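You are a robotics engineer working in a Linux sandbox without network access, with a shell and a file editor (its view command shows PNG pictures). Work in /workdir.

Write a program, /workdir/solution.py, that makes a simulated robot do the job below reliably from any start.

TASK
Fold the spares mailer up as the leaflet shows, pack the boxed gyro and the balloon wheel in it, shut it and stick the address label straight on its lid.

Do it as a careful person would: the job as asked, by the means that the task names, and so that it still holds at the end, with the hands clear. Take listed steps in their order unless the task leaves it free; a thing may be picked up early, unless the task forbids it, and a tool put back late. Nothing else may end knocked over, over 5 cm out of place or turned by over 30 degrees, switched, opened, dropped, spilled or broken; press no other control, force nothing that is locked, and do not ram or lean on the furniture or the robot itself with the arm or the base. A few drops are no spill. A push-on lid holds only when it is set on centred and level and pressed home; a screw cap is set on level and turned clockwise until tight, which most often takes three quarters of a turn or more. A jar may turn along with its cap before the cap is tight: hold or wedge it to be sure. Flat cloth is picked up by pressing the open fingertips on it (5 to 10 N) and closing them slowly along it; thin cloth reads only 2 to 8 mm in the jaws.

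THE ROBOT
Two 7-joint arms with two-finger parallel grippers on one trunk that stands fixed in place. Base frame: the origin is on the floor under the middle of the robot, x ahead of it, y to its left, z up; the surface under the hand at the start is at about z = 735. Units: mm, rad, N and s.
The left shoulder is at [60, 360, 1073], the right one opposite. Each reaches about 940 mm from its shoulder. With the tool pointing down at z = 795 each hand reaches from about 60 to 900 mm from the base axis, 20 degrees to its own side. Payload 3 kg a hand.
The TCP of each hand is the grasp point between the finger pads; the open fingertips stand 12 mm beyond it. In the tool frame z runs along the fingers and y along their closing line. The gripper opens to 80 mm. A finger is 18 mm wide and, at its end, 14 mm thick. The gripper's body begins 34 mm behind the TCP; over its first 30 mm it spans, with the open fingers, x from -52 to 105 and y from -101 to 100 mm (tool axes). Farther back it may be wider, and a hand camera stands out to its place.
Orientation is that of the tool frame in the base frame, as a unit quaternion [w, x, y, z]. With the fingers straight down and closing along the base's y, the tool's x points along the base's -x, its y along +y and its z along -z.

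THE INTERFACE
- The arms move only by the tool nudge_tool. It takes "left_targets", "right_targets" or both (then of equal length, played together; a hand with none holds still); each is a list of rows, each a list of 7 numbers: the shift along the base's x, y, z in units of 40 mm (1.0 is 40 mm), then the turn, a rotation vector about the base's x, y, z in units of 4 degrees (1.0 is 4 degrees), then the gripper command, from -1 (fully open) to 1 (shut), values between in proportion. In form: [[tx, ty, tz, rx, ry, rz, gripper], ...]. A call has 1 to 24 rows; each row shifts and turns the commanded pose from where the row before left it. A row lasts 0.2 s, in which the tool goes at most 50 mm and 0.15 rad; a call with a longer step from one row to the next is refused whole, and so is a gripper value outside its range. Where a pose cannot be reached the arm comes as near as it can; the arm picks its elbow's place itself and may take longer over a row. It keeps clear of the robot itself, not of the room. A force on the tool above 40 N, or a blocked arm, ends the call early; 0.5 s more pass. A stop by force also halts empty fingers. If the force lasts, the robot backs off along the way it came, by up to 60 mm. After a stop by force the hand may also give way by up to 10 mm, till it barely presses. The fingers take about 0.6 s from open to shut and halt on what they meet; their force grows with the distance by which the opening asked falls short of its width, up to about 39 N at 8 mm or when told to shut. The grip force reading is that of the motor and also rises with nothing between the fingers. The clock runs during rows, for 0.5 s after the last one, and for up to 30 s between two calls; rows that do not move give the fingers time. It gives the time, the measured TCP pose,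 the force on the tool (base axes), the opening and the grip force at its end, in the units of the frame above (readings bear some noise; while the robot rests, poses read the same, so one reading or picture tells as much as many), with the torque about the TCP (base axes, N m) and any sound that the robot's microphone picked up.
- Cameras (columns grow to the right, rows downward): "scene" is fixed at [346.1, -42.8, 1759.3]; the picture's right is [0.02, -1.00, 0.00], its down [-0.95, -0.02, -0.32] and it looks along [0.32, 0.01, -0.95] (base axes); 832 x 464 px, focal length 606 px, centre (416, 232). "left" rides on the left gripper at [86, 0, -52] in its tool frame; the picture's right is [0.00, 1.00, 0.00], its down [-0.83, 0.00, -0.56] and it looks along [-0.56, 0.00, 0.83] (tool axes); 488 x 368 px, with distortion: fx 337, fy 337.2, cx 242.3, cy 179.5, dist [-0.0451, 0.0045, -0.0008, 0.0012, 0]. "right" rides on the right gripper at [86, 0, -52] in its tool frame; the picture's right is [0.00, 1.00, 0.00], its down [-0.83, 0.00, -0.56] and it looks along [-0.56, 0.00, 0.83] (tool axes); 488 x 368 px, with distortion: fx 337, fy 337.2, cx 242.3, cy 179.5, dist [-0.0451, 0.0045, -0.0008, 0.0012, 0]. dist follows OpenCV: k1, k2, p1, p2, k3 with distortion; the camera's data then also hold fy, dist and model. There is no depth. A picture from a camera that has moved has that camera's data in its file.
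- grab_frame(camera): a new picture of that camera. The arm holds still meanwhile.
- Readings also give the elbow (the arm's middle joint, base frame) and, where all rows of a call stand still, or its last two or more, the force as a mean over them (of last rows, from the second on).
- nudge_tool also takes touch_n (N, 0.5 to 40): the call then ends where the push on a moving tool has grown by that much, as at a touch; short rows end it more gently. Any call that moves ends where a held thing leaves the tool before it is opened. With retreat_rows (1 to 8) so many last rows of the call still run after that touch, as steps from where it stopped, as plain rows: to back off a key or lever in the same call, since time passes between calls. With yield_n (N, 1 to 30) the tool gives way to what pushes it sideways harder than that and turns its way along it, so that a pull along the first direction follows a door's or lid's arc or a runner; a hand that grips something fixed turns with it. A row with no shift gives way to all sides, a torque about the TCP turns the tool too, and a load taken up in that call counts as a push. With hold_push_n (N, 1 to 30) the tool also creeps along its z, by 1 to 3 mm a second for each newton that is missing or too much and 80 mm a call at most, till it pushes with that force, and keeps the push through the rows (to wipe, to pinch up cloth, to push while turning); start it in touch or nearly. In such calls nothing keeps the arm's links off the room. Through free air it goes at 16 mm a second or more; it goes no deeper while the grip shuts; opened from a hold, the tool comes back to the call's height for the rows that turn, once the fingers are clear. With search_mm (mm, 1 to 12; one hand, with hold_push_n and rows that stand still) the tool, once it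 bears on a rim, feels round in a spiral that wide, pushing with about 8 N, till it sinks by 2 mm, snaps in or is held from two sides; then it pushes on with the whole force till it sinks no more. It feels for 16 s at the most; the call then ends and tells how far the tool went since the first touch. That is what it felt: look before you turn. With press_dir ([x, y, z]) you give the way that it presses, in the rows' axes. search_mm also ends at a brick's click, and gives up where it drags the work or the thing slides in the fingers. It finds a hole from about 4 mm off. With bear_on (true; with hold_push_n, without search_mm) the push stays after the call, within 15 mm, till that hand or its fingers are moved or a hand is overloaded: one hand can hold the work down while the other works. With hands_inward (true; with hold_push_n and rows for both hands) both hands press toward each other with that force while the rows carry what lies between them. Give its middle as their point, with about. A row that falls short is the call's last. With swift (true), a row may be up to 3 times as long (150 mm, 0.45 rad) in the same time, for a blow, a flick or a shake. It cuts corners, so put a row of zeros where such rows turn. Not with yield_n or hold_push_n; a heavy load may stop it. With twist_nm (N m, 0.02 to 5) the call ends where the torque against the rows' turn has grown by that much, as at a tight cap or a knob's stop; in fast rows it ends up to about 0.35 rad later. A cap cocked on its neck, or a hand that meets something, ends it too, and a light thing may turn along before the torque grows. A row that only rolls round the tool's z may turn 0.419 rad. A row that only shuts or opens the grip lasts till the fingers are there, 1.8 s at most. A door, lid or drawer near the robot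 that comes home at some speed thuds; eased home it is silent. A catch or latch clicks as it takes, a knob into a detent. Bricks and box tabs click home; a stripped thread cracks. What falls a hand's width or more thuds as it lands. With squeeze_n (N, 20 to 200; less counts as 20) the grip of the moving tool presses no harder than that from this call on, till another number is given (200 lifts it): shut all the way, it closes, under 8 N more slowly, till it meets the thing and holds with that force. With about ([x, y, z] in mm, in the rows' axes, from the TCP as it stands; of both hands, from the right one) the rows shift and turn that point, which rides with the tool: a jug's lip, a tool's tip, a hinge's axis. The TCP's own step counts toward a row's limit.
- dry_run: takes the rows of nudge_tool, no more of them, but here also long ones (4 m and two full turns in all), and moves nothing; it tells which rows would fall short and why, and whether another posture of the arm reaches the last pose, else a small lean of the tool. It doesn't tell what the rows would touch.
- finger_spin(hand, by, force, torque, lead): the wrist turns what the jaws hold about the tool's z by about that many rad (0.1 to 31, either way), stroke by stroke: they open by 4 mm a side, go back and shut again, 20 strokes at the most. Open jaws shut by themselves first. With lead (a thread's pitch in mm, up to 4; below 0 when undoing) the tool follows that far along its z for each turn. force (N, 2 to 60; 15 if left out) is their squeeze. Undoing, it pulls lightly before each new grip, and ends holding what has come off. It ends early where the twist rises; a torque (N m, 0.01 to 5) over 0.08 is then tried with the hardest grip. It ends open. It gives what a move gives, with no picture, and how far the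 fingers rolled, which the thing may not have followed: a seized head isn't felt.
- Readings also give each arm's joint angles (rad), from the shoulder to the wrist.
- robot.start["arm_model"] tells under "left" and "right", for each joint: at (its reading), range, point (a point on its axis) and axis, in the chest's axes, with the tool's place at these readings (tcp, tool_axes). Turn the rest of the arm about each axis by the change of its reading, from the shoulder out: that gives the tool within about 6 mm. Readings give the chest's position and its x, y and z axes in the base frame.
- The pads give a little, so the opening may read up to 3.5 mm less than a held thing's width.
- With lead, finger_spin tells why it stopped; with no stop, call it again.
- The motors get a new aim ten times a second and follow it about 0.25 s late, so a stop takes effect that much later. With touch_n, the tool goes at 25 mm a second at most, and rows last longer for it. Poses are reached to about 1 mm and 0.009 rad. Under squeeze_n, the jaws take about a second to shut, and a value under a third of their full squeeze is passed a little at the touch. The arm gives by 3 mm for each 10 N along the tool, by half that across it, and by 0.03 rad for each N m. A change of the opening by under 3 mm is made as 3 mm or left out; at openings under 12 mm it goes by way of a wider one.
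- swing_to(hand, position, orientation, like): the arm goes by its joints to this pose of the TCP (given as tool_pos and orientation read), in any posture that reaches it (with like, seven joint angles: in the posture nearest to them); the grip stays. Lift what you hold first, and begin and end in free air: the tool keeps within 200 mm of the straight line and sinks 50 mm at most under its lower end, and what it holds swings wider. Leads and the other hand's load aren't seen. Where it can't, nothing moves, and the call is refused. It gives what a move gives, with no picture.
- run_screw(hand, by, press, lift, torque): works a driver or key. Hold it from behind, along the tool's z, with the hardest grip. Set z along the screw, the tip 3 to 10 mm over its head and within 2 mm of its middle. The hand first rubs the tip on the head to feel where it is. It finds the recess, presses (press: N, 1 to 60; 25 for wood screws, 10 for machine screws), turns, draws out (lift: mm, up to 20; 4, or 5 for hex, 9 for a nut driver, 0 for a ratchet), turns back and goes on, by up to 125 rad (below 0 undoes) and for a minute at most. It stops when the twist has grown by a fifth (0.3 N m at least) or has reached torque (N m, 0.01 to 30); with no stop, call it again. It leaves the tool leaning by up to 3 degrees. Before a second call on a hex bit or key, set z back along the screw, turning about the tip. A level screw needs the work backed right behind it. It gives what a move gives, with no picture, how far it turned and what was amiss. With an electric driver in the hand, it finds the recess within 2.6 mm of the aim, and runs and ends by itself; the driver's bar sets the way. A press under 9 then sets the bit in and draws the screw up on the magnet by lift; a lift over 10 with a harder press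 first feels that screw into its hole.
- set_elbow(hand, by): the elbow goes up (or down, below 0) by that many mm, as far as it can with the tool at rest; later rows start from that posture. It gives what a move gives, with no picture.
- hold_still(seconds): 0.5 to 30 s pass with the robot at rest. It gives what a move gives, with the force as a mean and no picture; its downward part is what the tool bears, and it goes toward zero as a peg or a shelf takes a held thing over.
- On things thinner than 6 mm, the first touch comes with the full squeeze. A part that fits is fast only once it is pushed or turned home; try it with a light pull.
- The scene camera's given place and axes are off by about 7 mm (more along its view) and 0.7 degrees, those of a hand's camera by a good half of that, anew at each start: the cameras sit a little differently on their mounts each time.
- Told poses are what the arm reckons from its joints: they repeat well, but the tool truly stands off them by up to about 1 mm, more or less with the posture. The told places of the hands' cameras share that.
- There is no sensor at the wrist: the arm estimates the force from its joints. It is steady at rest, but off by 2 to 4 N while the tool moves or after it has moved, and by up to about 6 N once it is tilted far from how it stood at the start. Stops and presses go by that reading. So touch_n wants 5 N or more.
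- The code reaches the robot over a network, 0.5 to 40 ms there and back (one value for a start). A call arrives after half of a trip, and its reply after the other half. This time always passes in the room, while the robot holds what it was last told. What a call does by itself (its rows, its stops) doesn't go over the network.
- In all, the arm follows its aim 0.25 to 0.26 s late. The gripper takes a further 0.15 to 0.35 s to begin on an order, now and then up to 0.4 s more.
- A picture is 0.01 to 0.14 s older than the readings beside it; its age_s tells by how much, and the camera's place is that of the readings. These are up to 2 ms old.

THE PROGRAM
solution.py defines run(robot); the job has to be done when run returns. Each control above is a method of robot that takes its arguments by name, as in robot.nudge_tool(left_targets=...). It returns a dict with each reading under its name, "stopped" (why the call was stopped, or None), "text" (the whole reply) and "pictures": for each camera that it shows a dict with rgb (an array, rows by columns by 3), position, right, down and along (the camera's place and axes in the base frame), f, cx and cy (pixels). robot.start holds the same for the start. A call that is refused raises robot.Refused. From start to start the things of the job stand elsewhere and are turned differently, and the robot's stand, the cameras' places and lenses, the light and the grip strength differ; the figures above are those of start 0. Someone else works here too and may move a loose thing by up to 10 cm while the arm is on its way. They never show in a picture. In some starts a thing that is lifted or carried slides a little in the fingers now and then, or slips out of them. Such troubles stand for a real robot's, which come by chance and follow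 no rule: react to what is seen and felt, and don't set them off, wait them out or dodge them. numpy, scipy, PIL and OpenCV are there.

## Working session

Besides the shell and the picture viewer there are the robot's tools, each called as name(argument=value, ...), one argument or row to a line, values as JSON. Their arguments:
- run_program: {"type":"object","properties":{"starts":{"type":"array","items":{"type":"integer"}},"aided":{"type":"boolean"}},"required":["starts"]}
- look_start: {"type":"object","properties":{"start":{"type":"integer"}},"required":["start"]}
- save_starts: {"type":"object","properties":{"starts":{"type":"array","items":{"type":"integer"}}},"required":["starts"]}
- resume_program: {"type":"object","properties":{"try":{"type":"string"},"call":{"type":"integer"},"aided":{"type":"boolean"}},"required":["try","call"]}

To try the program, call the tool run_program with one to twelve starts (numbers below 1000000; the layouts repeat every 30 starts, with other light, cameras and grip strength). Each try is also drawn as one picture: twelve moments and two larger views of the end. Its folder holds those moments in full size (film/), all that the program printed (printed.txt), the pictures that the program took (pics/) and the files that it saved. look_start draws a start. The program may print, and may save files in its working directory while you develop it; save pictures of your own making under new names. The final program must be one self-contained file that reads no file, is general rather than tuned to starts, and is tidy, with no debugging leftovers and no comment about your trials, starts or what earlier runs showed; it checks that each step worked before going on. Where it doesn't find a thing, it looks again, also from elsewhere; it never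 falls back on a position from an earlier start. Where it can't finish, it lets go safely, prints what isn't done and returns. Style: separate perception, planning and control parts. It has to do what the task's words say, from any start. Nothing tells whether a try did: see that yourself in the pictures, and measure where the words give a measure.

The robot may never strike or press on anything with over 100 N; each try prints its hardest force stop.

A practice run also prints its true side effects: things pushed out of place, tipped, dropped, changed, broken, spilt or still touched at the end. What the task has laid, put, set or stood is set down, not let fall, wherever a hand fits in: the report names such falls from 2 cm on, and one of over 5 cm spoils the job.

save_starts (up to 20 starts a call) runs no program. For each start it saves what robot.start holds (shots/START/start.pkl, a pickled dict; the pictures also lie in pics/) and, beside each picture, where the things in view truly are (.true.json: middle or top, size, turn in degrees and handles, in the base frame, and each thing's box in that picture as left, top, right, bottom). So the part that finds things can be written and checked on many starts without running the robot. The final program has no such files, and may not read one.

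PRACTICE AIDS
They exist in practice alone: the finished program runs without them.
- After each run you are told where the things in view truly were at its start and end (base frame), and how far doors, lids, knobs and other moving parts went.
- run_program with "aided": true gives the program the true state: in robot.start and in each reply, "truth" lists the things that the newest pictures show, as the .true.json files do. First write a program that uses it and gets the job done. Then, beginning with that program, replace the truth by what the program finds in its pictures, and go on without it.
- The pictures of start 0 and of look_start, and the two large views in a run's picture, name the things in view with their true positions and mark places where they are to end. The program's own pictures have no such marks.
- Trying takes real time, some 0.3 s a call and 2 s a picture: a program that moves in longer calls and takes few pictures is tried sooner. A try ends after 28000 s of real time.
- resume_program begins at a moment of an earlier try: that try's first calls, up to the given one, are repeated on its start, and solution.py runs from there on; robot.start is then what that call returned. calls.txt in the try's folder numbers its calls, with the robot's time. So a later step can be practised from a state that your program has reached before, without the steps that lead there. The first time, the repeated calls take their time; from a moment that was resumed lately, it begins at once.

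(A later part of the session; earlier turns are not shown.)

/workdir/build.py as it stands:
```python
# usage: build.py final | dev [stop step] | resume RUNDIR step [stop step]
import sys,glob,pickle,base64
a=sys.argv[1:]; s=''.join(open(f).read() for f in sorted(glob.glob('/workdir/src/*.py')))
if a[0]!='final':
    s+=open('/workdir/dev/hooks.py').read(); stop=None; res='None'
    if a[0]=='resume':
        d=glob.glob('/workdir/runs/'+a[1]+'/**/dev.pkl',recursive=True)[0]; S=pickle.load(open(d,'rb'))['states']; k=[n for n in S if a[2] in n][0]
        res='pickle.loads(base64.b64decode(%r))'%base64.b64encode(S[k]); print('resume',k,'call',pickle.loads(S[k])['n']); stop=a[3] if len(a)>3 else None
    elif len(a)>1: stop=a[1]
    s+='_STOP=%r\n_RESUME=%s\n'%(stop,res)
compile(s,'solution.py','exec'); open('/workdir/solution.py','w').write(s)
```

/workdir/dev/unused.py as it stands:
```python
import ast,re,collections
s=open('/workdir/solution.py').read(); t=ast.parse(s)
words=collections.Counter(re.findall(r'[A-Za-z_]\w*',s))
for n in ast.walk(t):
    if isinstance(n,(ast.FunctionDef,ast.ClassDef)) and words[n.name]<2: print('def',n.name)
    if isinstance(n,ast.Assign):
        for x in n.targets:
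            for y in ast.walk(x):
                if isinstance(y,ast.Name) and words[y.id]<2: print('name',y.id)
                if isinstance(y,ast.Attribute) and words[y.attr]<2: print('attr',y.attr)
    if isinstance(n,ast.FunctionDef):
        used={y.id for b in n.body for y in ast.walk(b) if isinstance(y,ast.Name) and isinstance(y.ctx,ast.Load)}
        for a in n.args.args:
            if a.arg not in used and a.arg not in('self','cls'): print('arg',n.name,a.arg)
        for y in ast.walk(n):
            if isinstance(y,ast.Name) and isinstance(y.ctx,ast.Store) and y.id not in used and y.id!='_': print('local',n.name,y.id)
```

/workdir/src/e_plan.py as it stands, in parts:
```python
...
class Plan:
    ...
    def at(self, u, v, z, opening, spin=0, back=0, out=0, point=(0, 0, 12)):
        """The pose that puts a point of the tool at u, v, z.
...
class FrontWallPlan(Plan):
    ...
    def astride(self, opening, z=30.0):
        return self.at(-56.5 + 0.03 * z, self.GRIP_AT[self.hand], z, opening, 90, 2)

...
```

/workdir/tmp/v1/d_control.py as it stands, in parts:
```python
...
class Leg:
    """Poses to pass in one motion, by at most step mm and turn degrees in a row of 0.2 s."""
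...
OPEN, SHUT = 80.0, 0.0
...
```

```bash
cd /workdir && cat src/f_job.py
```

```text
# ----------------------------------------------------------------------- job

WORK_AREA = ((430, 900), (-650, 650))
STATION_FROM_BOARD = -118
SIDE_PANELS = ("front ear", "back ear", "outer", "top", "inner")
TABS = 2
HOLDING_FORCE = 16
TRIES = 3


class Job:
    """The steps of the job, each with the look or the feel that shows it has worked.

    The right arm works with its elbow out, which keeps its wrist bent and the arms apart. The left
    one has a shelf beside it and keeps its elbow up.
    """

    def __init__(self, robot):
        self.arms = Arms(robot)
        self.mounts = {camera: np.zeros(len(Fit.MOUNT_SPREAD)) for camera in HANDS}
        self.box = {}
        self.packed = []
        self.station = None

    def steps(self):
        return [
            ("finding the things", self.survey),
            ("placing the blank", self.place_blank),
            ("raising the back wall", self.raise_back_wall),
            ("creasing the back wall", self.crease_back_wall),
            ("raising the front wall", self.raise_front_wall),
            ("taking it in the left hand", self.hold_for_right_side),
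            ("folding the right ears", lambda: self.fold_ears("right")),
            ("locking the right wall", lambda: self.lock_side_wall("right")),
            ("taking it in the right hand", self.hold_for_left_side),
            ("folding the left ears", lambda: self.fold_ears("left")),
            ("locking the left wall", lambda: self.lock_side_wall("left")),
            ("letting go of the tray", self.leave_tray),
            ("packing the gyro", lambda: self.pack(GYRO, 45)),
            ("packing the wheel", lambda: self.pack(WHEEL, 52)),
            ("creasing the left wing", self.crease_left_wing),
            ("creasing the right wing", self.crease_right_wing),
            ("bending the tuck flap", self.bend_tuck_flap),
            ("shutting the lid", self.shut_lid),
            ("peeling the label", self.peel_label),
            ("sticking the label on", self.stick_label),
        ]

    # looking

    def plan(self, kind, hand, *more):
        return kind(Frame.of(self.box), hand, *more)

    def look(self, *hands):
        self.arms.wait(0.5)
        return [View(hand, self.arms.shoot(hand), self.mounts) for hand in hands]

    def look_from(self, poses):
        self.arms.move_both({hand: Leg(pose) for hand, pose in poses.items()})
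        return self.look(*poses)

    def look_around(self, hands, *places):
        """Views of the mailer from some of a LookPlan's places."""
        return [view for place in places
                for view in self.look_from({hand: place(self.plan(LookPlan, hand)) for hand in hands})]

    def track(self, views, loose=(), reach=12):
        """Bring the mailer's state up to date; loose gives the creases whose angles are in doubt."""
        spread = {"x": 8, "y": 8, "yaw": 3, **dict(loose)}
        fit = Fit(MAILER, self.box, spread, views, reach)
        if fit.support() < 0.4:
            refits = [Fit(MAILER, guess, spread, views, 20) for guess in nearby(self.box)]
            fit = max(fit, *refits, key=Fit.support)
        if fit.support() < 0.3:
            raise Trouble("the mailer is not where or how it should be")
        self.box = fit.state

    def track_blank(self, views):
        self.box = search(MAILER, views, around(self.box, 130))[0]
        self.track(views)

    def swing_elbow(self, hand, swivel, place=LookPlan.aloft):
        pose = place(self.plan(LookPlan, hand))
        self.arms.move(hand, Leg(pose))
        self.arms.swing(hand, pose, swivel)

    def straighten_left_arm(self):
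        """Unwind the left shoulder, with the elbow upright or, where the shelf is near, a little inward."""
        self.swing_elbow("left", np.interp(self.box["y"], (-100, -20), (ELBOW_IN, 0)), LookPlan.overhead)

    # the flat blank

    def survey(self):
        front = Frame.on_board(565, 0)
        views = []
        for poses in zip(*(LookPlan(front, hand).overviews() for hand in HANDS)):
            views += self.look_from(dict(zip(HANDS, poses)))
            blank, score = search(MAILER, views, WORK_AREA)
            if score > 0.3:
                break
        else:
            raise Trouble("the mailer was not found")
        self.box = blank
        for poses in zip(*(self.plan(LookPlan, hand).calibration() for hand in HANDS)):
            views += self.look_from(dict(zip(HANDS, poses)))
        fit = Fit(MAILER, blank, {"x": 20, "y": 20, "yaw": 5}, views, 20, HANDS)
        board = find(BOARD, views, around(blank, 200))
        if fit.support() < 0.5 or board is None:
            raise Trouble("the mailer and its board could not be made out")
        self.box, self.station = fit.state, Frame.of(board).moved((STATION_FROM_BOARD, 0, 0))

    def place_blank(self):
        """Push the blank until its front wall overhangs the board, where a finger gets under it."""
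        for _ in range(2 * TRIES):
            u, v, _ = self.station.local(Frame.of(self.box).origin)
            if abs(v) > 30:
                hand = "left" if v > 0 else "right"
                self.arms.move(hand, *self.plan(PushPlan, hand).inward(abs(v), self.station))
            elif -10 < u < 6 and abs(self.box["yaw"] - self.station.state()["yaw"]) < 3:
                return
            else:
                self.push_lengthwise(self.station.moved((0, v, 0)))
            self.track_blank(self.look_around(HANDS, LookPlan.corner))
        raise Trouble("the blank would not slide into place")

    def push_lengthwise(self, goal):
        plans = {hand: self.plan(PushPlan, hand) for hand in HANDS}
        self.arms.move_both({hand: plans[hand].hover(goal) for hand in HANDS})
        self.arms.wait(0.5)
        if Fit(MAILER, self.box, {"x": 1, "y": 1}, self.look(*HANDS), 3).support() < 0.3:
            self.arms.move_both({hand: Leg(plans[hand].hover(goal).poses[0]) for hand in HANDS})
            return
        for legs in zip(*(plans[hand].lengthwise(goal) for hand in HANDS)):
            self.arms.move_both(dict(zip(HANDS, legs)))

    def raise_back_wall(self):
        arms = self.arms
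        self.swing_elbow("right", ELBOW_MIDWAY)
        arms.turn_elbow("right", ELBOW_OUT)
        front, rear = self.plan(BackWallPlan, "right"), self.plan(BackWallPlan, "left")
        arms.move_both({"right": front.to_front_edge(), "left": rear.to_pin()})
        arms.turn_elbow("right", ELBOW_OUT)
        arms.move("left", rear.pin())
        arms.bear_down("left", 23)
        arms.move("right", *front.lift_base())
        arms.wait(5)
        arms.move("right", front.lower_base())
        arms.move_both({"right": front.around_base(), "left": rear.unpin()})
        arms.move("right", *front.tip_base_down())
        self.box["back"] = 48
        self.track(self.look(*HANDS), {"back": 8, "lid": 3}, 20)
        if self.box["back"] < 30:
            raise Trouble("the back wall did not come up")

    def crease_back_wall(self):
        """Card springs back, so the wall is folded far over to come to rest upright."""
        arms = self.arms
        for _ in range(TRIES):
            front, rear = self.plan(BackWallPlan, "right"), self.plan(BackWallPlan, "left")
            arms.turn_elbow("right", ELBOW_OUT)
            arms.move_both({"right": front.to_base(), "left": rear.to_rear()})
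            arms.move("right", front.hold_base())
            arms.bear_down("right", 23)
            with suppress(Blocked):
                arms.move("left", *rear.overfold())
                for angle in (165, 170):
                    if arms.force("left") < 30:
                        arms.move("left", rear.overfold_to(angle))
                        arms.wait(1)
            arms.wait(9)
            arms.move("left", *rear.release())
            arms.move("right", front.off_base())
            self.box.update({"back": 89, "lid": -23, "left back ear": -30, "right back ear": -30})
            self.track(self.look(*HANDS), {"back": 5, "lid": 10, "left back ear": 10, "right back ear": 10})
            if self.box["back"] > 81:
                return
            arms.move("left", rear.around_lid())
        raise Trouble("the back wall does not stay upright")

    # the tray

    def raise_front_wall(self):
        arms = self.arms
        for _ in range(TRIES):
            holder, lifter = self.plan(FrontWallPlan, "left"), self.plan(FrontWallPlan, "right")
            arms.turn_elbow("right", ELBOW_OUT)
            angle = max(self.box.get("front", 0) - 6, 0)
            arms.move_both({"right": lifter.to_edge(angle), "left": holder.to_base()})
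            arms.move("left", holder.hold_base())
            arms.bear_down("left", 28)
            pinched = False
            with suppress(Blocked):
                arms.move("right", *lifter.raise_wall(angle))
                arms.bear_down("left", 14)
                pinched = arms.pinch("right", 1)
            arms.move("left", holder.off_base())
            if pinched:
                self.box["front"] = 90
                self.slide_box("right", 0, 0)
                return
            arms.move("right", *lifter.let_go())
            self.box["front"] = 25
            self.track(self.look_around(HANDS, LookPlan.corner), {"front": 20, "lid": 5})
        raise Trouble("the front wall does not come up")

    def slide_box(self, holder, u, v):
        """The hand that holds the front wall slides the box to u, v from the station and presses it down."""
        self.box.update(self.station.moved((u, v, 0)).state())
        self.arms.move(holder, *self.plan(FrontWallPlan, holder).slide())
        self.arms.bear_down(holder, HOLDING_FORCE)

    def hand_over(self, hand):
        self.arms.move(hand, self.plan(FrontWallPlan, hand).take())
        if not self.arms.pinch(hand, 1):
            raise Trouble("the front wall is not between the fingers")
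        self.arms.move(OTHER[hand], *self.plan(FrontWallPlan, OTHER[hand]).let_go())

    def hold_for_right_side(self):
        self.hand_over("left")
        self.slide_box("left", 0, 0)

    def hold_for_left_side(self):
        """The left wrist stays bent without the elbow going far out if the box stands farther off."""
        self.arms.turn_elbow("right", ELBOW_OUT)
        self.hand_over("right")
        x, y, _ = self.station.origin
        self.slide_box("right", np.clip(np.interp(y, (-150, 0), (640, 680)) - x, 0, 150), -80)
        if self.arms.swivel("left") < 8:
            self.swing_elbow("left", ELBOW_UP)

    def fold_ears(self, hand):
        arms = self.arms
        self.track(self.look_around([hand], LookPlan.beside, LookPlan.corner), {"lid": 5, "back": 2})
        ears = {f"{hand} back ear": SideWallPlan.back_ear, f"{hand} front ear": SideWallPlan.front_ear}
        standing_out = list(ears)
        for _ in range(TRIES):
            plan = self.plan(SideWallPlan, hand)
            arms.turn_elbow(hand, {"left": ELBOW_UP, "right": ELBOW_OUT}[hand])
            try:
                if f"{hand} back ear" in standing_out:
                    arms.move(hand, *plan.hook_back_ear())
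                arms.turn_elbow(hand, {"left": ELBOW_MIDWAY, "right": ELBOW_OUT}[hand])
                for ear in standing_out:
                    fold, leave = ears[ear](plan)
                    arms.move(hand, *fold)
                    arms.wait(6)
                    arms.move(hand, *leave)
                arms.move(hand, *plan.right_back_wall())
            except Blocked:
                arms.move(hand, plan.away_from(arms.aim[hand]))
                arms.bear_down(OTHER[hand], HOLDING_FORCE)
            self.box.update({"back": 90, **dict.fromkeys(ears, 93)})
            views = self.look_around([hand], LookPlan.corner)
            self.track(views, reach=6)
            standing_out = [ear for ear in ears if flap_angle(self.box, ear, views) < 70]
            if not standing_out:
                return
        raise Trouble(f"the {standing_out[0]} does not stay folded in")

    def lock_side_wall(self, hand):
        arms = self.arms
        arms.turn_elbow(hand, {"left": ELBOW_UP, "right": ELBOW_OUT}[hand])
        arms.move(hand, *self.plan(SideWallPlan, hand).raise_wall())
        for _ in range(TRIES):
            plan = self.plan(SideWallPlan, hand)
            arms.clicks, sunk = 0, False
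            with suppress(Blocked):
                arms.move(hand, *plan.pinch_wall())
                sunk = self.sink_tabs(hand, plan)
            arms.grip(hand, 36, squeeze_n=200)
            arms.move(hand, plan.leave_wall())
            self.box.update({f"{hand} {panel}": 90 for panel in SIDE_PANELS})
            views = self.look_around([hand], LookPlan.corner)
            if sunk and stands_upright(self.box, f"{hand} outer", views):
                self.track(views, reach=6)
                return
            arms.move(hand, *plan.gather_wall())
        raise Trouble(f"the {hand} wall does not lock")

    def sink_tabs(self, hand, plan):
        """Work the two tabs of a rolled wall into their slots until they click.

        The wall has given way at one or the other of its two top creases. In the one case its tabs
        go in when it is pushed down between the jaws, in the other when they are swept over the slots.
        """
        arms = self.arms

        def press(legs, squeeze):
            with suppress(Blocked):
                arms.move(hand, *legs, squeeze_n=squeeze)
                arms.bear_down(hand, 31)
                arms.wait(3)

        for _ in range(TRIES):
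            if not arms.pinch(hand, 3, slack=6):
                return False
            v = plan.wall_between(arms.reached(hand))
            arms.bear_down(OTHER[hand], HOLDING_FORCE)
            press(plan.push_pinched(v), 20)
            press(plan.sweep_tabs(v) if arms.clicks < TABS else plan.press_home(v), 200)
            if arms.clicks >= TABS:
                return True
            arms.move(hand, plan.ease_off(v))
        return False

    def leave_tray(self):
        self.swing_elbow("left", ELBOW_IN)
        self.slide_box("right", 0, 5)
        self.arms.move("right", *self.plan(FrontWallPlan, "right").let_go())
        self.track(self.look_around(HANDS, LookPlan.corner, LookPlan.beside), {"lid": 5}, 20)

    # the contents

    def locate(self, shape, hand, z=0.0):
        """Look for a thing on the hand's side of the box, from one place after another."""
        views, beside = [], self.box["y"] + SIDE[hand] * np.array([110, 620])
        for pose in LookPlan(self.station, hand).side_views():
            views += self.look_from({hand: pose})
            state = find(shape, views, (WORK_AREA[0], sorted(beside)), z)
            if state is not None:
                return state
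        raise Trouble(f"the {shape.name} was not found")

    def hover_over(self, shape, hand, plan_for, z=0.0):
        """Bring a hand over a thing, following it until it is seen to lie still there; returns its state."""
        state = self.locate(shape, hand, z)
        for _ in range(2 * TRIES):
            self.arms.move(hand, plan_for(state).hover())
            self.arms.wait(0.5)
            seen = find(shape, self.look(hand), around(state, 40), z)
            if seen is None:
                self.arms.lift(hand, CARD_Z + 160)
                state = self.locate(shape, hand, z)
            elif apart(seen, state) < 5:
                return seen
            else:
                state = seen
        raise Trouble(f"the {shape.name} does not stay in one place")

    def pack(self, shape, width):
        arms, hand, box = self.arms, "left", Frame.of(self.box)
        taken = [box.local(Frame.of(state).origin)[1] for state in self.packed]
        v = 38 if taken and taken[0] < 0 else -36

        def plan_for(state):
            return self.plan(PackPlan, hand, shape, state)

        for _ in range(TRIES + 1):
            plan = plan_for(self.hover_over(shape, hand, plan_for))
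            arms.move(hand, plan.descend(), touch_n=15)
            arms.grip(hand, SHUT, squeeze_n=40)
            arms.wait(0.5)
            if abs(arms.width(hand) - width) < 6:
                with suppress(Slipped):
                    arms.move(hand, plan.carry(v), carrying=True)
                    arms.move(hand, plan.set_down(v), carrying=True, touch_n=12)
            arms.grip(hand, max(arms.width(hand), width) + 11, squeeze_n=200)
            arms.lift(hand, CARD_Z + 120)
            for place in (LookPlan.above, LookPlan.above_aslant):
                seen = find(shape, self.look_around([hand], place), around(self.box, 75), CARD)
                if seen is not None and np.all(np.abs(box.local(Frame.of(seen).origin)[:2]) < (45, 80)):
                    self.packed.append(seen)
                    return
        raise Trouble(f"the {shape.name} could not be put in")

    # the lid

    def fold_wing(self, plan):
        """Fold a wing onto the lid and pinch the two together; tells whether the jaws hold both."""
        with suppress(Blocked):
            self.arms.move(plan.hand, *plan.fold_wing(), Leg(plan.pinch_wing()))
            if self.arms.pinch(plan.hand, 2, slack=3):
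                return True
        self.arms.move(plan.hand, *plan.leave_wing())
        return False

    def crease_left_wing(self):
        """The right hand steadies the lid by its flap and presses the box down through it."""
        arms = self.arms
        self.straighten_left_arm()
        for _ in range(TRIES):
            self.track(self.look_around(HANDS, LookPlan.beside), {"lid": 5})
            left, right = self.plan(LidPlan, "left"), self.plan(LidPlan, "right")
            rise = 180 - self.box["back"] - self.box["lid"]
            arms.turn_elbow("right", ELBOW_MIDWAY)
            arms.move_both({"left": left.beside_wing(), "right": right.over_flap(rise)})
            arms.move("right", right.astride_flap(rise))
            if arms.pinch("right", 1):
                arms.move("right", right.stand_lid(rise))
                arms.bear_down("right", HOLDING_FORCE)
                if self.fold_wing(left):
                    return
                self.box["left wing"] = 90
            arms.move("right", *right.leave_flap())
        raise Trouble("the left wing does not fold over")

    def crease_right_wing(self):
        """Now the left hand, which still pinches its wing, steadies the lid."""
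        arms, plan = self.arms, self.plan(LidPlan, "right")
        loosen, leave = plan.leave_flap()
        arms.move("right", loosen)
        arms.bear_down("left", HOLDING_FORCE)
        arms.move("right", leave, Leg(plan.beside_wing().poses[-1]))
        arms.turn_elbow("right", ELBOW_UP)
        if not any(self.fold_wing(plan) for _ in range(TRIES)):
            raise Trouble("the right wing does not fold over")
        arms.wait(5)
        arms.move("right", *plan.leave_wing())

    def bend_tuck_flap(self):
        """The right hand goes on holding the flap bent."""
        arms, plan = self.arms, self.plan(LidPlan, "right")
        arms.turn_elbow("right", ELBOW_LOW)
        arms.move("right", plan.to_flap())
        arms.turn_elbow("right", ELBOW_OUT)
        arms.move("right", *plan.fold_flap())
        arms.move("left", *self.plan(LidPlan, "left").leave_wing())
        self.box.update({"lid": -4, "tuck": 107, "left wing": 103, "right wing": 103})

    def shut_lid(self):
        arms = self.arms
        self.track(self.look_around(["left"], LookPlan.beside, LookPlan.corner), {"lid": 3})
        left = self.plan(LidPlan, "left")
        arms.move("left", *left.hold_side_wall())
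        for _ in range(TRIES):
            arms.bear_down("left", 20)
            right = self.plan(LidPlan, "right")
            if self.guide_flap_in(right):
                break
            arms.move("right", right.take_flap_out())
            self.box.update({"lid": 90 - LidPlan.AJAR, "tuck": 107})
            self.track(self.look(*HANDS), reach=20)
        else:
            raise Trouble("the tuck flap does not go in behind the front wall")
        arms.move("right", *right.push_lid_home())
        arms.wait(2)
        arms.move("right", right.leave_lid())
        arms.move("left", left.leave_side_wall())
        self.box.update({"lid": 91, "tuck": 88})
        self.check_lid()

    def guide_flap_in(self, plan):
        """Lower the lid by its flap; tells whether that went in, and did not land on the front wall."""
        with suppress(Blocked):
            for leg in plan.guide_flap_in(90 - self.box["lid"]):
                self.arms.move("right", leg)
                if self.arms.force("right") > 16:
                    return False
            return True
        return False

    def check_lid(self):
        views = self.look_around(HANDS, LookPlan.corner, LookPlan.across)
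        self.track(views)
        if lid_gap(self.box, views) > 0.08:
            raise Trouble("the lid does not stay shut")

    # the label

    def peel_label(self):
        arms, hand = self.arms, "right"

        def plan_for(state):
            return LabelPlan(Frame.of({**state, "z": 0}), hand)

        self.straighten_left_arm()
        arms.move("left", Leg(self.plan(LookPlan, "left").behind()))
        for _ in range(TRIES):
            state = self.hover_over(LABEL, hand, plan_for, LABEL_Z)
            plan = plan_for(state)
            arms.turn_elbow(hand, ELBOW_OUT)
            arms.move(hand, plan.approach())
            arms.wait(0.5)
            seen = find(LABEL, self.look(hand), around(state, 20), LABEL_Z)
            if seen is not None and apart(seen, state) < 7:
                arms.move(hand, plan.reach())
                with suppress(Blocked):
                    arms.move(hand, plan.grasp())
                arms.wait(1)
                arms.move(hand, *plan.peel())
                if find(LABEL, self.look(hand), around(state, 20), LABEL_Z) is None:
                    return
            arms.lift(hand, CARD_Z + 190)
        raise Trouble("the label does not come off its feeder")

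    def label_in_hand(self):
        """How the label sits between the right hand's fingers, as the left hand's camera shows it."""
        plan, views = self.plan(LabelPlan, "right"), []
        self.arms.move("right", plan.over_lid())
        for place in (LookPlan.behind, LookPlan.behind_aslant):
            views += self.look_around(["left"], place)
            fit = Fit(HeldLabel(plan.tips(*plan.OVER_LID)), plan.HELD_TRUE,
                      {"along": 8, "across": 8, "turn": 8, "droop": 4}, views, 20)
            if fit.support() > 0.6:
                return fit.state
        raise Trouble("the label is not between the fingers")

    def label_on_lid(self):
        box = Frame.of(self.box)
        guess = {**box.moved((0, -LabelPlan.PLACE, 0)).state(), "z": LabelPlan.LID_TOP - 2}
        views = []
        for place in (LookPlan.above, LookPlan.above_aslant):
            views += self.look_around(["left"], place)
            fit = Fit(LABEL, guess, {"x": 10, "y": 10, "yaw": 8}, views, 20)
            if fit.support() > 0.5:
                return fit.state
        raise Trouble("the label does not lie on the lid")

    def stick_label(self):
        """The left hand holds the laid part down while the glued end is drawn off the right one's finger."""
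        arms = self.arms
        left, right = self.plan(LabelPlan, "left"), self.plan(LabelPlan, "right", self.label_in_hand())
        arms.move("right", *right.lay())
        arms.move("left", *left.hold_down())
        arms.move("right", *right.release())
        arms.move("left", left.lift_off())
        arms.move("right", right.withdraw())
        laid = LabelPlan(Frame.of({**self.label_on_lid(), "z": 0}), "left")
        for u in (34, 11, -11, -34):
            arms.move("left", *laid.dab(u))
        yaw = self.label_on_lid()["yaw"]
        self.check_lid()
        if abs(yaw - self.box["yaw"]) > 5:
            raise Trouble("the label lies askew")

    def give_up(self):
        """Let go where the hands are and lift them clear."""
        for hand in HANDS:
            try:
                self.arms.grip(hand, min(self.arms.width(hand) + 40, OPEN), squeeze_n=200)
                self.arms.lift(hand, CARD_Z + 250)
            except Trouble as trouble:
                print(f"The {hand} hand could not be lifted clear: {trouble}.")


def run(robot):
    job = Job(robot)
    steps = job.steps()
    for index, (name, step) in enumerate(steps):
        try:
            step()
        except Trouble as trouble:
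            print(f"Stopped while {name}: {trouble}.")
            print("Not done:", ", ".join(name for name, _ in steps[index:]))
            job.give_up()
            return
    print("The mailer is packed, shut and labelled.")
```

```bash
cd /workdir && sed -n 1,330p src/e_plan.py
```

```text
# ------------------------------------------------------------------ planning

DOWN = np.diag([-1.0, 1.0, -1.0])
PALM = 34.0
ELBOW_LOW, ELBOW_OUT, ELBOW_MIDWAY, ELBOW_UP, ELBOW_IN = 80, 60, 38, 18, -5


class Plan:
    """Poses of one hand in a frame, mirrored so that v counts toward the hand's own side."""

    def __init__(self, frame, hand):
        self.frame, self.hand, self.side = frame, hand, SIDE[hand]

    def at(self, u, v, z, opening, spin=0, back=0, out=0, point=(0, 0, 12)):
        """The pose that puts a point of the tool at u, v, z.

        From pointing down with its camera toward the robot, the hand spins its camera to its own
        side, then leans away from the robot (back) and to its own side (out).
        """
        side = self.side
        axes = self.frame.axes @ rot_x(-side * out) @ rot_y(back) @ rot_z(-side * spin) @ DOWN
        offset = axes @ (point[0], side * point[1], point[2])
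        return Pose(self.frame.point((u, side * v, z)) - offset, axes, opening)

    def shifted(self, pose, u, v, z):
        return pose._replace(position=pose.position + self.frame.axes @ (u, self.side * v, z))


class LookPlan(Plan):
    """Places for a hand's camera."""

    def overviews(self):
        return [self.at(-10, 190, 380, OPEN, back=15), self.at(90, 150, 380, OPEN, back=15),
                self.at(10, 200, 330, OPEN, back=10, out=-20), self.at(-50, 170, 300, OPEN, back=20)]

    def calibration(self):
        return [self.at(70, 190, 260, OPEN, 90, out=-15), self.corner(),
                self.at(-10, 140, 260, OPEN, back=15)]

    def side_views(self):
        return [self.at(60, 320, 280, OPEN, back=10), self.at(130, 330, 330, OPEN, back=10, out=-15),
                self.at(-30, 230, 330, OPEN, back=5), self.at(60, 280, 300, OPEN, 90)]

    def aloft(self):
        return self.at(0, 230, 270, OPEN, 40)

    def overhead(self):
        return self.at(0, 20, 230, OPEN, 40)

    def corner(self):
        return self.at(-20, 190, 170, OPEN, 40)

    def beside(self):
        return self.at(10, 210, 190, OPEN, 90)

    def across(self):
        return self.at(0, 135, 190, OPEN, 90)

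    def above(self):
        return self.at(-20, 0, 170, OPEN, back=8)

    def above_aslant(self):
        return self.at(-15, 25, 185, OPEN, 35, 8)

    def behind(self):
        return self.at(90, 70, 200, OPEN, 150)

    def behind_aslant(self):
        return self.at(60, 100, 190, OPEN, 120)


class PushPlan(Plan):
    """Sliding the flat blank with shut fingertips against its edges."""

    def _tip(self, edge, gap, z):
        return self.at(edge * (66 + gap), 185, z, SHUT, spin=-90)

    def edge_toward(self, goal):
        """1 if this side has to be pushed on its rear edge to reach the goal, -1 for its front edge."""
        return 1 if goal.local(self.frame.point((0, self.side * 185, 0)))[0] > -3 else -1

    def hover(self, goal):
        return Leg(self._tip(self.edge_toward(goal), 8, 120), self._tip(self.edge_toward(goal), 8, 50))

    def lengthwise(self, goal):
        edge, end = self.edge_toward(goal), PushPlan(goal, self.hand)
        return [Leg(self._tip(edge, 8, 4), step=15),
                Leg(self._tip(edge, 8, -1.5), self._tip(edge, 0, -1.5), step=GENTLE),
                Leg(end._tip(edge, 0, -1.5), step=5), Leg(end._tip(edge, 5, 0), end._tip(edge, 5, 120))]

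    def inward(self, distance, station):
        """Push on the side wall's end or, if the hand would come near the feeder there, on the front ear."""
        near = max(station.local(self.frame.point((u, self.side * v, 0)))[0] for u, v in ((0, 345), (27, 260)))
        u, touch = (-25, 237) if near < 74 else (-80, 162)

        def tip(v, z):
            return self.at(u, touch + v, z, SHUT)
        return [Leg(tip(9, 120), tip(9, 4)), Leg(tip(9, -1.5), tip(-3, -1.5), step=GENTLE),
                Leg(tip(-distance, -1.5), step=5), Leg(tip(5 - distance, 0), tip(5 - distance, 120))]


class BackWallPlan(Plan):
    """Creasing the back wall: one hand works from the front and one from the rear."""

    def _pin(self, z):
        return self.at(101, 60, z, SHUT, 180, 25, 10, (7, -10, 12))

    def to_pin(self):
        return Leg(self.at(90, 150, 120, SHUT, 60), self._pin(60), self._pin(6))

    def pin(self):
        return Leg(self._pin(-6), step=GENTLE)

    def unpin(self):
        return Leg(self.at(110, 70, 40, SHUT, 180, 15, 10), self.at(150, 120, 200, SHUT, 180),
                   self.at(205, 160, 205, OPEN, 165))

    def to_front_edge(self):
        return Leg(self.at(-105, 90, 120, SHUT, 15), self.at(-140, 75, 30, SHUT, 15, -8, -12),
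                   self.at(-140, 75, -15, SHUT, 15, -14, -12))

    def _under_base(self, angle):
        v, out = np.interp(angle, (45, 90), (75, 84)), np.interp(angle, (20, 60, 100), (-12, 14, 26))
        radius, u, along = (170.5, 56.5, -10) if angle < 66 else (148, 55, 12)
        return self.at(u - radius * cos(angle), v, radius * sin(angle), SHUT, 15, -24, out, (-9, 9, along))

    def lift_base(self):
        return [Leg(self.shifted(self._under_base(0), -10, 0, -7), *map(self._under_base, (0, 2, 4, 7, 10, 14, 20)),
                    step=8),
                Leg(*map(self._under_base, range(30, 81, 10))), Leg(*map(self._under_base, (90, 103)))]

    def lower_base(self):
        return Leg(*map(self._under_base, (90, 80, 70, 60, 50, 45)))

    def _over_base(self, u, z):
        return self.at(u, 40, z, SHUT, back=-5)

    def around_base(self):
        return Leg(self.at(-97, 65, 97, SHUT, 10, -15), self._over_base(-108, 172), self._over_base(-40, 175))

    def tip_base_down(self):
        """Laying the base flat again raises the back wall and the lid."""
        arc = [self._over_base(56.5 - 150 * cos(a), 150 * sin(a) + 4) for a in (60, 50, 40, 30, 20, 10, 3)]
        return [Leg(*arc, step=20), self.off_base()]

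    def _on_base(self, z):
        return self.at(-48, 0, z, OPEN, back=-20, point=(7, 0, 12))

    def to_base(self):
        return Leg(self._on_base(40), self._on_base(6))

    def hold_base(self):
        return Leg(self._on_base(-6), step=GENTLE)

    def off_base(self):
        return Leg(self.at(-70, 20, 50, OPEN, back=-15), self.at(-70, 150, 170, OPEN, 40))

    def _behind(self, u, z, back, spin=180, v=99, out=10):
        return self.at(u, v, z, OPEN, spin, back, out, (-9, 46, 12))

    def _on_wall(self, angle):
        return self._behind(56.5 + 46 * cos(angle) + 1.5 * sin(angle), 46 * sin(angle) - 1.5 * cos(angle),
                            25, 180, np.interp(angle, (100, 125), (99, 78)),
                            np.interp(angle, (105, 135), (10, 2)))

    def around_lid(self):
        return Leg(self.at(205, 200, 240, OPEN, 160))

    def to_rear(self):
        return Leg(self._behind(228, 170, 0, 160, 105), self._behind(228, 40, 0, 160, 105))

    def overfold(self):
        return [Leg(self._behind(195, 35, 5, 170), self._behind(150, 35, 18), self._behind(100, 42, 25),
                    self._on_wall(80), self._on_wall(90), step=22),
                Leg(*map(self._on_wall, (100, 110, 120, 135)), step=6),
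                Leg(*map(self._on_wall, (145, 150, 155, 160)), step=2.5)]

    def overfold_to(self, angle):
        return Leg(self._on_wall(angle), step=GENTLE)

    def release(self):
        return [Leg(*map(self._on_wall, (135, 125, 110, 95)), step=12),
                Leg(self._behind(110, 50, 20), self._behind(160, 80, 10), step=20),
                Leg(self.at(185, 170, 260, OPEN, 180), self.at(70, 220, 240, OPEN, 90))]


class FrontWallPlan(Plan):
    """Raising the front wall, and holding the box by it."""

    GRIP_AT = {"left": 80, "right": 68}

    def _on_base(self, z):
        return self.at(-10, 85, z, OPEN, -12)

    def to_base(self):
        return Leg(self.at(-10, 150, 220, OPEN, -12), self._on_base(100), self._on_base(5))

    def hold_base(self):
        return Leg(self._on_base(-6), step=GENTLE)

    def off_base(self):
        return Leg(self.at(-10, 120, 90, OPEN, -12), self.at(-30, 170, 130, OPEN, 40))

    def _at_edge(self, angle):
        return self.at(-56.5 - 57.5 * cos(angle), self.GRIP_AT[self.hand], 57.5 * sin(angle), 44, 90, -24,
                       np.interp(angle, (45, 70), (-8, 0)), (0, -22, 0))

    def to_edge(self, angle):
        above = self.at(-110, self.GRIP_AT[self.hand], 45 + angle, 44, 90, -12, -8)
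        return Leg(self.at(-100, 80, 120, 44, 90), above, self.shifted(self._at_edge(angle), -8, 0, 20))

    def astride(self, opening, z=30.0):
        return self.at(-56.5 + 0.03 * z, self.GRIP_AT[self.hand], z, opening, 90, 2)

    def raise_wall(self, angle):
        """Lift the wall by its edge from this angle on; the box gives way a little to the rear."""
        angles = [angle] + [a for a in (5, 10, 20, 30, 45, 60, 75) if a > angle]
        return [Leg(self.shifted(self._at_edge(angle), -6, 0, 0), step=15),
                Leg(*map(self._at_edge, angles), self.shifted(self.astride(44), 4, 0, 0), step=8),
                Leg(*(self.shifted(self.astride(opening), 4, 0, 0) for opening in (30, 16)))]

    def take(self):
        return Leg(self.at(-60, 140, 110, 40, 90), self.astride(40, 80), self.astride(40))

    def slide(self):
        return [Leg(self.astride(SHUT, 30.5), step=10), Leg(self.astride(SHUT, 28), step=GENTLE)]

    def let_go(self):
        return [Leg(self.astride(40, 28)), Leg(self.astride(40, 90), self.at(-50, 190, 130, OPEN, 90))]


class SideWallPlan(Plan):
    """Folding in the two ears of one side, then rolling its wall over them into the slots."""

    EAR_OVERFOLD = 158

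    def _hook(self, u, v, opening=OPEN, raised=0):
        return self.at(u, v, np.interp(u, (30, 97), (22, 30)), opening, 90,
                       np.interp(u, (50, 97), (0, -11)), 30, (0, opening / 2, 12 + raised))

    def _back_ear(self, angle, z=None):
        z = np.interp(angle, (100, 125, 150), (35, 22, 12)) if z is None else z
        along = np.interp(angle, (70, 95), (0, 12))
        return self.at(58 - 42 * sin(angle) + 1.5 * cos(angle), 95 + 42 * cos(angle) + 1.5 * sin(angle),
                       z + 0.85 * (12 - along), OPEN, 0, np.interp(angle, (20, 90), (-30, -22)), 0,
                       (np.interp(angle, (80, 100), (9, -9)), -53, along))

    def _front_ear(self, angle):
        return self.at(-56.5 + 35 * sin(angle) - 1.5 * cos(angle), 95 + 35 * cos(angle) + 1.5 * sin(angle),
                       25, OPEN, 0, np.interp(angle, (70, 110), (-8, 4)), 0,
                       (np.interp(angle, (80, 100), (-9, 9)), -53, 12))

    def hook_back_ear(self):
        """Creasing the back wall has bent its ears backward; a finger pulls one forward again."""
        hooked = self._hook(55, 137, 50)
        return [Leg(self._hook(97, 150, raised=70), self._hook(97, 138), step=30),
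                Leg(self._hook(55, 137), hooked, hooked, hooked, self._hook(20, 134, 50), step=15),
                Leg(self._hook(35, 137, 50), self._hook(40, 150, 50, 45), self.at(10, 215, 70, OPEN, 10, 5),
                    step=30)]

    def back_ear(self):
        """The legs that fold the back ear far over, and those that leave it."""
        start = self._back_ear(8)
        fold = [Leg(self.shifted(start, -25, 40, 25), self.shifted(start, 0, 25, 0), start, step=30),
                Leg(*map(self._back_ear, (25, 40, 55, 70, 80, 90, 100)), step=20),
                Leg(*map(self._back_ear, np.linspace(100, self.EAR_OVERFOLD, 6)[1:]), step=8)]
        arc = [self._back_ear(angle, 12) for angle in (140, 125, 110, 95)]
        return fold, [Leg(*arc, self.shifted(arc[-1], -5, 25, 0), step=12),
                      Leg(self.shifted(self._back_ear(70), -10, 40, 10))]

    def front_ear(self):
        start = self._front_ear(0)
        fold = [Leg(self.shifted(start, 40, 35, 55)),
                Leg(self.shifted(start, 20, 35, 0), self.shifted(start, -8, 35, 0),
                    self.shifted(start, -8, 0, 0), step=30),
                Leg(*map(self._front_ear, np.linspace(0, self.EAR_OVERFOLD, 13)), step=20)]
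        arc = [self._front_ear(angle) for angle in (140, 125, 110, 95, 80, 70)]
        return fold, [Leg(*arc, self.shifted(arc[-1], 10, 30, 10), step=20)]

    def away_from(self, pose):
        return Leg(self.shifted(pose, -10, 5, 60), self.shifted(pose, -20, 70, 90), step=15)

    def right_back_wall(self):
        """Dragging the top of the back ear forward stands the back wall fully upright."""
        def tip(u, z):
            return self.at(u, 93, z, SHUT, back=-15, point=(9, 0, 12))
        return [Leg(tip(34, 80), tip(39, 64)), Leg(tip(38, 56.5), tip(26, 51.5), tip(22, 51.5), step=2),
                Leg(tip(21, 62), step=4), Leg(tip(0, 85))]

    def _finger(self, v, z, out, opening=SHUT, face=13):
        """The inner finger's tip at v, z: its outer face, or with face=0 its pad."""
        return self.at(0, v, z, opening, out=out, point=(0, -opening / 2 - face, 12))

    def raise_wall(self):
        """Lift the wall by its end, stand it up and turn its inner half in over the ears."""
        curl = [(216.5, 3, 0), (215, 10, 8), (212.5, 19, 16), (207, 29, 22), (200, 36, 25), (178, 38, 25),
                (170, 52, 25)]
        arc = [self._finger(95 + 46 * cos(a), 61 + 46 * sin(a), 25, np.interp(a, (130, 165), (OPEN, 60)))
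               for a in (105, 120, 135, 150, 165)]
        return [Leg(self._finger(227, 60, 0), self._finger(227, 4, 0)),
                Leg(self._finger(227, -2, 0), self._finger(217, -2, 0), step=GENTLE),
                Leg(*(self._finger(*place) for place in curl), step=5),
                Leg(self._finger(158, 70, 25), self._finger(140, 86, 25), self._finger(120, 97, 25), step=10),
                Leg(self._finger(120, 97, 25, OPEN), self._finger(97, 103, 25, OPEN), step=8),
                Leg(*arc, step=10)]

    def gather_wall(self):
        """The outer finger stands a wall up again that has sprung open; the inner one passes over it."""
        def outer_finger(v, z, out):
            return self.at(0, v, z, 30 + out, out=out, point=(0, 15 + out / 2, 12))
        return [Leg(outer_finger(185, 100, 40), outer_finger(185, 38, 50)),
                Leg(*(outer_finger(101, 37, out) for out in (50, 45, 40, 35, 30)), step=8)]

    def _astride(self, z, opening, v=94.5):
        return self.at(0, v, z, opening)

    def pinch_wall(self):
        """The inner finger rolls the inner half down against the ears."""
        return [Leg(self._finger(50, 59, 25, 55, 0), step=10),
                Leg(self._finger(53, 38, 20, 49.5, 0), self._finger(68, 24, 8, 32, 0), step=5),
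                Leg(self._astride(24, 22, 90), self._astride(18, 22, 90), step=2),
                Leg(self._astride(18, SHUT, 93), self._astride(18, SHUT))]

    def wall_between(self, pose):
        """The v of a wall that the jaws hold in this pose."""
        return self.side * self.frame.local(pose.position + pose.axes @ (0, 0, -PALM))[1]

    def _palm(self, v, z, opening, out=0, inward=0):
```

```bash
cd /workdir && python3 - <<'EOF'
import re
p='src/e_plan.py'
s=open(p).read()
old="""        return [Leg(self.astride(40, 28)), Leg(self.astride(40, 90), self.at(-50, 190, 130, OPEN, 90))]
"""
new="""        \"\"\"The light tray may cling to a finger, so the hand first rises slowly.\"\"\"
        return [Leg(self.astride(40, 28)), Leg(self.astride(40, 45), step=4), Leg(self.astride(40, 90), step=15),
                Leg(self.at(-50, 190, 130, OPEN, 90))]
"""
assert old in s
open(p,'w').write(s.replace(old,new))
EOF
python3 build.py final && python3 dev/unused.py; awk 'length>120' solution.py | wc -l; wc -l solution.py; cat src/d_control.py
```

```text
def run
0
1878 solution.py


# ------------------------------------------------------------------- control

class Slipped(Trouble):
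    """What a hand carried has left its fingers."""


class Blocked(Trouble):
    """A move ended early because the hand met something."""


class Pose(NamedTuple):
    position: np.ndarray
    axes: np.ndarray
    opening: float


class Leg:
    """Poses to pass in one motion, by at most step mm and turn degrees in a row of 0.2 s."""

    def __init__(self, *poses, step=45.0, turn=8.0):
        self.poses, self.step, self.turn = poses, step, turn

    def rows_between(self, a, b):
        turn = math.degrees(Rotation.from_matrix(b.axes @ a.axes.T).magnitude())
        shift = np.linalg.norm(b.position - a.position)
        return max(1, math.ceil(shift / self.step), math.ceil(turn / self.turn))


OPEN, SHUT = 80.0, 0.0
GENTLE = 1.7
STIFFNESS = 3.0


def between(a, b, count):
    turning = Slerp([0, 1], Rotation.from_matrix([a.axes, b.axes]))
    return [Pose(a.position + (b.position - a.position) * share, turning(share).as_matrix(), b.opening)
            for share in np.arange(1, count + 1) / count]


class Linkage:
    """One arm's joints. Its swivel is how far the elbow is turned outward from straight up."""

    def __init__(self, start, hand):
        self.model, self.side = start["arm_model"][hand], SIDE[hand]
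        self.chest = Frame(start["chest position"], np.array(start["chest axes"]).T)

    def forward(self, joints):
        """The tool's frame, the swivel and the elbow's place at these joint angles."""
        model, link, points = self.model, self.chest, []
        for point, axis, change in zip(np.array(model["point"]), np.array(model["axis"]),
                                       np.subtract(joints, model["at"])):
            points.append(link.point(point))
            link = link.hinged(point, Rotation.from_rotvec(axis * change).as_matrix())
        to_elbow, to_wrist = points[3] - points[1], points[5] - points[1]
        to_wrist /= np.linalg.norm(to_wrist)
        left = np.cross((0, 0, 1), to_wrist)
        swivel = math.atan2(self.side * to_elbow @ left, to_elbow @ np.cross(to_wrist, left))
        return link.moved(model["tcp"], np.array(model["tool_axes"]).T), math.degrees(swivel), points[3]

    def posture(self, pose, swivel):
        """The joint angles that reach a pose with this swivel."""
        def errors(joints):
            tool, reached, _ = self.forward(joints)
            return [*(tool.origin - pose.position) / 300, math.radians(reached - swivel),
                    *Rotation.from_matrix(tool.axes @ pose.axes.T).as_rotvec()]

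        low, high = np.array(self.model["range"]).T
        low[[1, 5]] = 0
        seeds = [(-swivel / 80, 0.7, swivel / 50, 2.1, -swivel / 50, 0.8, roll) for roll in (1.0, -0.5, -2.0)]
        return min((least_squares(errors, seed, bounds=(low, high), max_nfev=40) for seed in seeds),
                   key=lambda result: result.cost).x


class Arms:
    """Moves the hands through poses and keeps track of where each one is told to be."""

    ROWS_IN_A_CALL = 24
    JOLTS = 2

    def __init__(self, robot):
        self.robot, self.reading, self.clicks = robot, robot.start, 0
        self.aim = {hand: self.reached(hand) for hand in HANDS}
        self.linkages = {hand: Linkage(robot.start, hand) for hand in HANDS}

    def reached(self, hand):
        w, x, y, z = self.reading[f"{hand}_orientation"]
        return Pose(np.array(self.reading[f"{hand}_tool_pos"], float),
                    Rotation.from_quat([x, y, z, w]).as_matrix(), self.width(hand))

    def width(self, hand):
        return float(self.reading[f"{hand}_gripper_width"])

    def force(self, hand):
        return float(np.linalg.norm(self.reading[f"{hand}_wrist_force"]))

    def swivel(self, hand):
        return self.linkages[hand].forward(self.reading[f"{hand}_joint angles"])[1]

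    def wait(self, seconds):
        self._call(self.robot.hold_still, seconds=seconds)

    def shoot(self, camera):
        return self.robot.grab_frame(camera=camera)["pictures"][camera]

    def move(self, hand, *legs, **options):
        for leg in legs:
            self.move_both({hand: leg}, **options)

    def move_both(self, legs, carrying=False, **options):
        """Run one leg for each hand named; they pass their poses at the same moments.

        Card meets a finger with a jolt now and then, which stops the arm. The leg then goes on gently.
        """
        paths, count, jolts_left = self._paths(legs), self.ROWS_IN_A_CALL, self.JOLTS
        while any(paths.values()):
            why = self._play({hand: path[:count] for hand, path in paths.items()}, options)
            if not why:
                paths = {hand: path[count:] for hand, path in paths.items()}
                continue
            if "left the tool" in why:
                if carrying:
                    raise Slipped("it slipped out of the fingers")
            elif "touch_n" in options and "blocked" not in why:
                return
            elif "force" in why and jolts_left:
                jolts_left -= 1
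            else:
                raise Blocked(why.split(";")[0])
            row = re.search(r"row (\d+)", why)
            done = int(row.group(1)) - 1 if row else count
            paths = {hand: path[min(done, len(path) - 1):] for hand, path in paths.items()}
            eased = self._paths({hand: Leg(*path[:2], step=GENTLE) for hand, path in paths.items()})
            paths = {hand: eased[hand] + path[2:] for hand, path in paths.items()}

    def grip(self, hand, opening, **options):
        self.move(hand, Leg(self.aim[hand]._replace(opening=opening)), **options)

    def pinch(self, hand, layers, slack=1.5):
        """Shut the jaws, and tell whether they hold so many layers of card.

        They are slow against springy card and may halt early on it, so they get time and new runs.
        """
        def gap():
            return self.width(hand) - layers * CARD

        for again in (False, True, True):
            if again:
                self.grip(hand, self.width(hand) + 6)
            self.grip(hand, SHUT)
            for _ in range(4):
                if gap() < 1.5:
                    return gap() > -2.3
                self.wait(1)
        return gap() < slack

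    def lift(self, hand, height):
        pose = self.aim[hand]
        self.move(hand, Leg(pose._replace(position=np.maximum(pose.position, (-np.inf, -np.inf, height))), step=20))

    def turn_elbow(self, hand, swivel):
        """With the tool at rest, raise or lower an elbow that is already turned outward."""
        linkage = self.linkages[hand]
        _, now, elbow = linkage.forward(self.reading[f"{hand}_joint angles"])
        _, _, wanted = linkage.forward(linkage.posture(self.aim[hand], swivel))
        if now > 5 and abs(swivel - now) > 6:
            self._call(self.robot.set_elbow, hand=hand, by=float(wanted[2] - elbow[2]))
            self._settle(hand)

    def bear_down(self, hand, force):
        """Lower or ease a hand that rests on the work until it presses with about this force."""
        for _ in range(5):
            missing = force - self.reading[f"{hand}_wrist_force"][2]
            if abs(missing) < 3:
                return
            pose, sink = self.aim[hand], np.clip(missing / STIFFNESS, -6, 4)
            self.move(hand, Leg(pose._replace(position=pose.position - (0, 0, sink)), step=GENTLE))

    def swing(self, hand, pose, swivel):
        """Go to a pose in free air by the joints."""
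        posture = self.linkages[hand].posture(pose, swivel).tolist()
        x, y, z, w = Rotation.from_matrix(pose.axes).as_quat().tolist()
        self._call(self.robot.swing_to, hand=hand, position=pose.position.tolist(),
                   orientation=[w, x, y, z], like=posture)
        self._settle(hand)

    def _settle(self, hand):
        self._take_over(hand)
        if self.reading["stopped"]:
            raise Trouble(f"the {hand} arm {self.reading['stopped'].split(';')[0]}")

    def _call(self, control, **arguments):
        try:
            self.reading = control(**arguments)
        except self.robot.Refused as refusal:
            raise Trouble(f"a move was refused: {refusal}") from refusal
        self.clicks += sum(line.count("click") for line in self.reading["text"].splitlines()
                           if line.startswith("heard"))

    def _take_over(self, hand):
        self.aim[hand] = self.reached(hand)._replace(opening=self.aim[hand].opening)

    def _rows(self, hand, poses):
        rows = []
        for a, b in zip([self.aim[hand]] + poses, poses):
            turn = np.degrees(Rotation.from_matrix(b.axes @ a.axes.T).as_rotvec())
            rows.append([*((b.position - a.position) / 40).tolist(), *(turn / 4).tolist(),
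                         float(np.clip(1 - b.opening / 40, -1, 1))])
        return rows

    def _paths(self, legs):
        """The pose of each row, for each hand."""
        paths = {hand: [self.aim[hand]] for hand in legs}
        for poses in zip(*(leg.poses for leg in legs.values())):
            targets = dict(zip(legs, poses))
            count = max(legs[hand].rows_between(paths[hand][-1], targets[hand]) for hand in legs)
            for hand, path in paths.items():
                path += between(path[-1], targets[hand], count)
        return {hand: path[1:] for hand, path in paths.items()}

    def _play(self, paths, options):
        """Make one call; returns why it was stopped, or None."""
        rows = {f"{hand}_targets": self._rows(hand, poses) for hand, poses in paths.items()}
        self._call(self.robot.nudge_tool, **rows, **options)
        self.aim.update({hand: poses[-1] for hand, poses in paths.items()})
        why = self.reading["stopped"]
        if why:
            resting = {hand: self.aim[hand] for hand in HANDS if hand not in paths}
            for hand in HANDS:
                self._take_over(hand)
            self._resume_holding(resting)
        else:
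            self._check_arrival(paths)
        return why

    def _resume_holding(self, resting):
        """A stop relaxes both arms, so a hand that was holding the work down has to press again."""
        for hand, pose in resting.items():
            if np.linalg.norm(pose.position - self.aim[hand].position) > 1.5:
                self.move(hand, Leg(pose, step=GENTLE))

    def _check_arrival(self, hands):
        for hand in hands:
            if np.linalg.norm(self.reached(hand).position - self.aim[hand].position) > 28:
                self._take_over(hand)
                raise Trouble(f"the {hand} hand fell short of its pose")
```

```bash
cd /workdir && mkdir -p tmp/v2 && cp -r src tmp/v2/ && cp solution.py tmp/v2/solution_final.py
```

```text
(no output)
```

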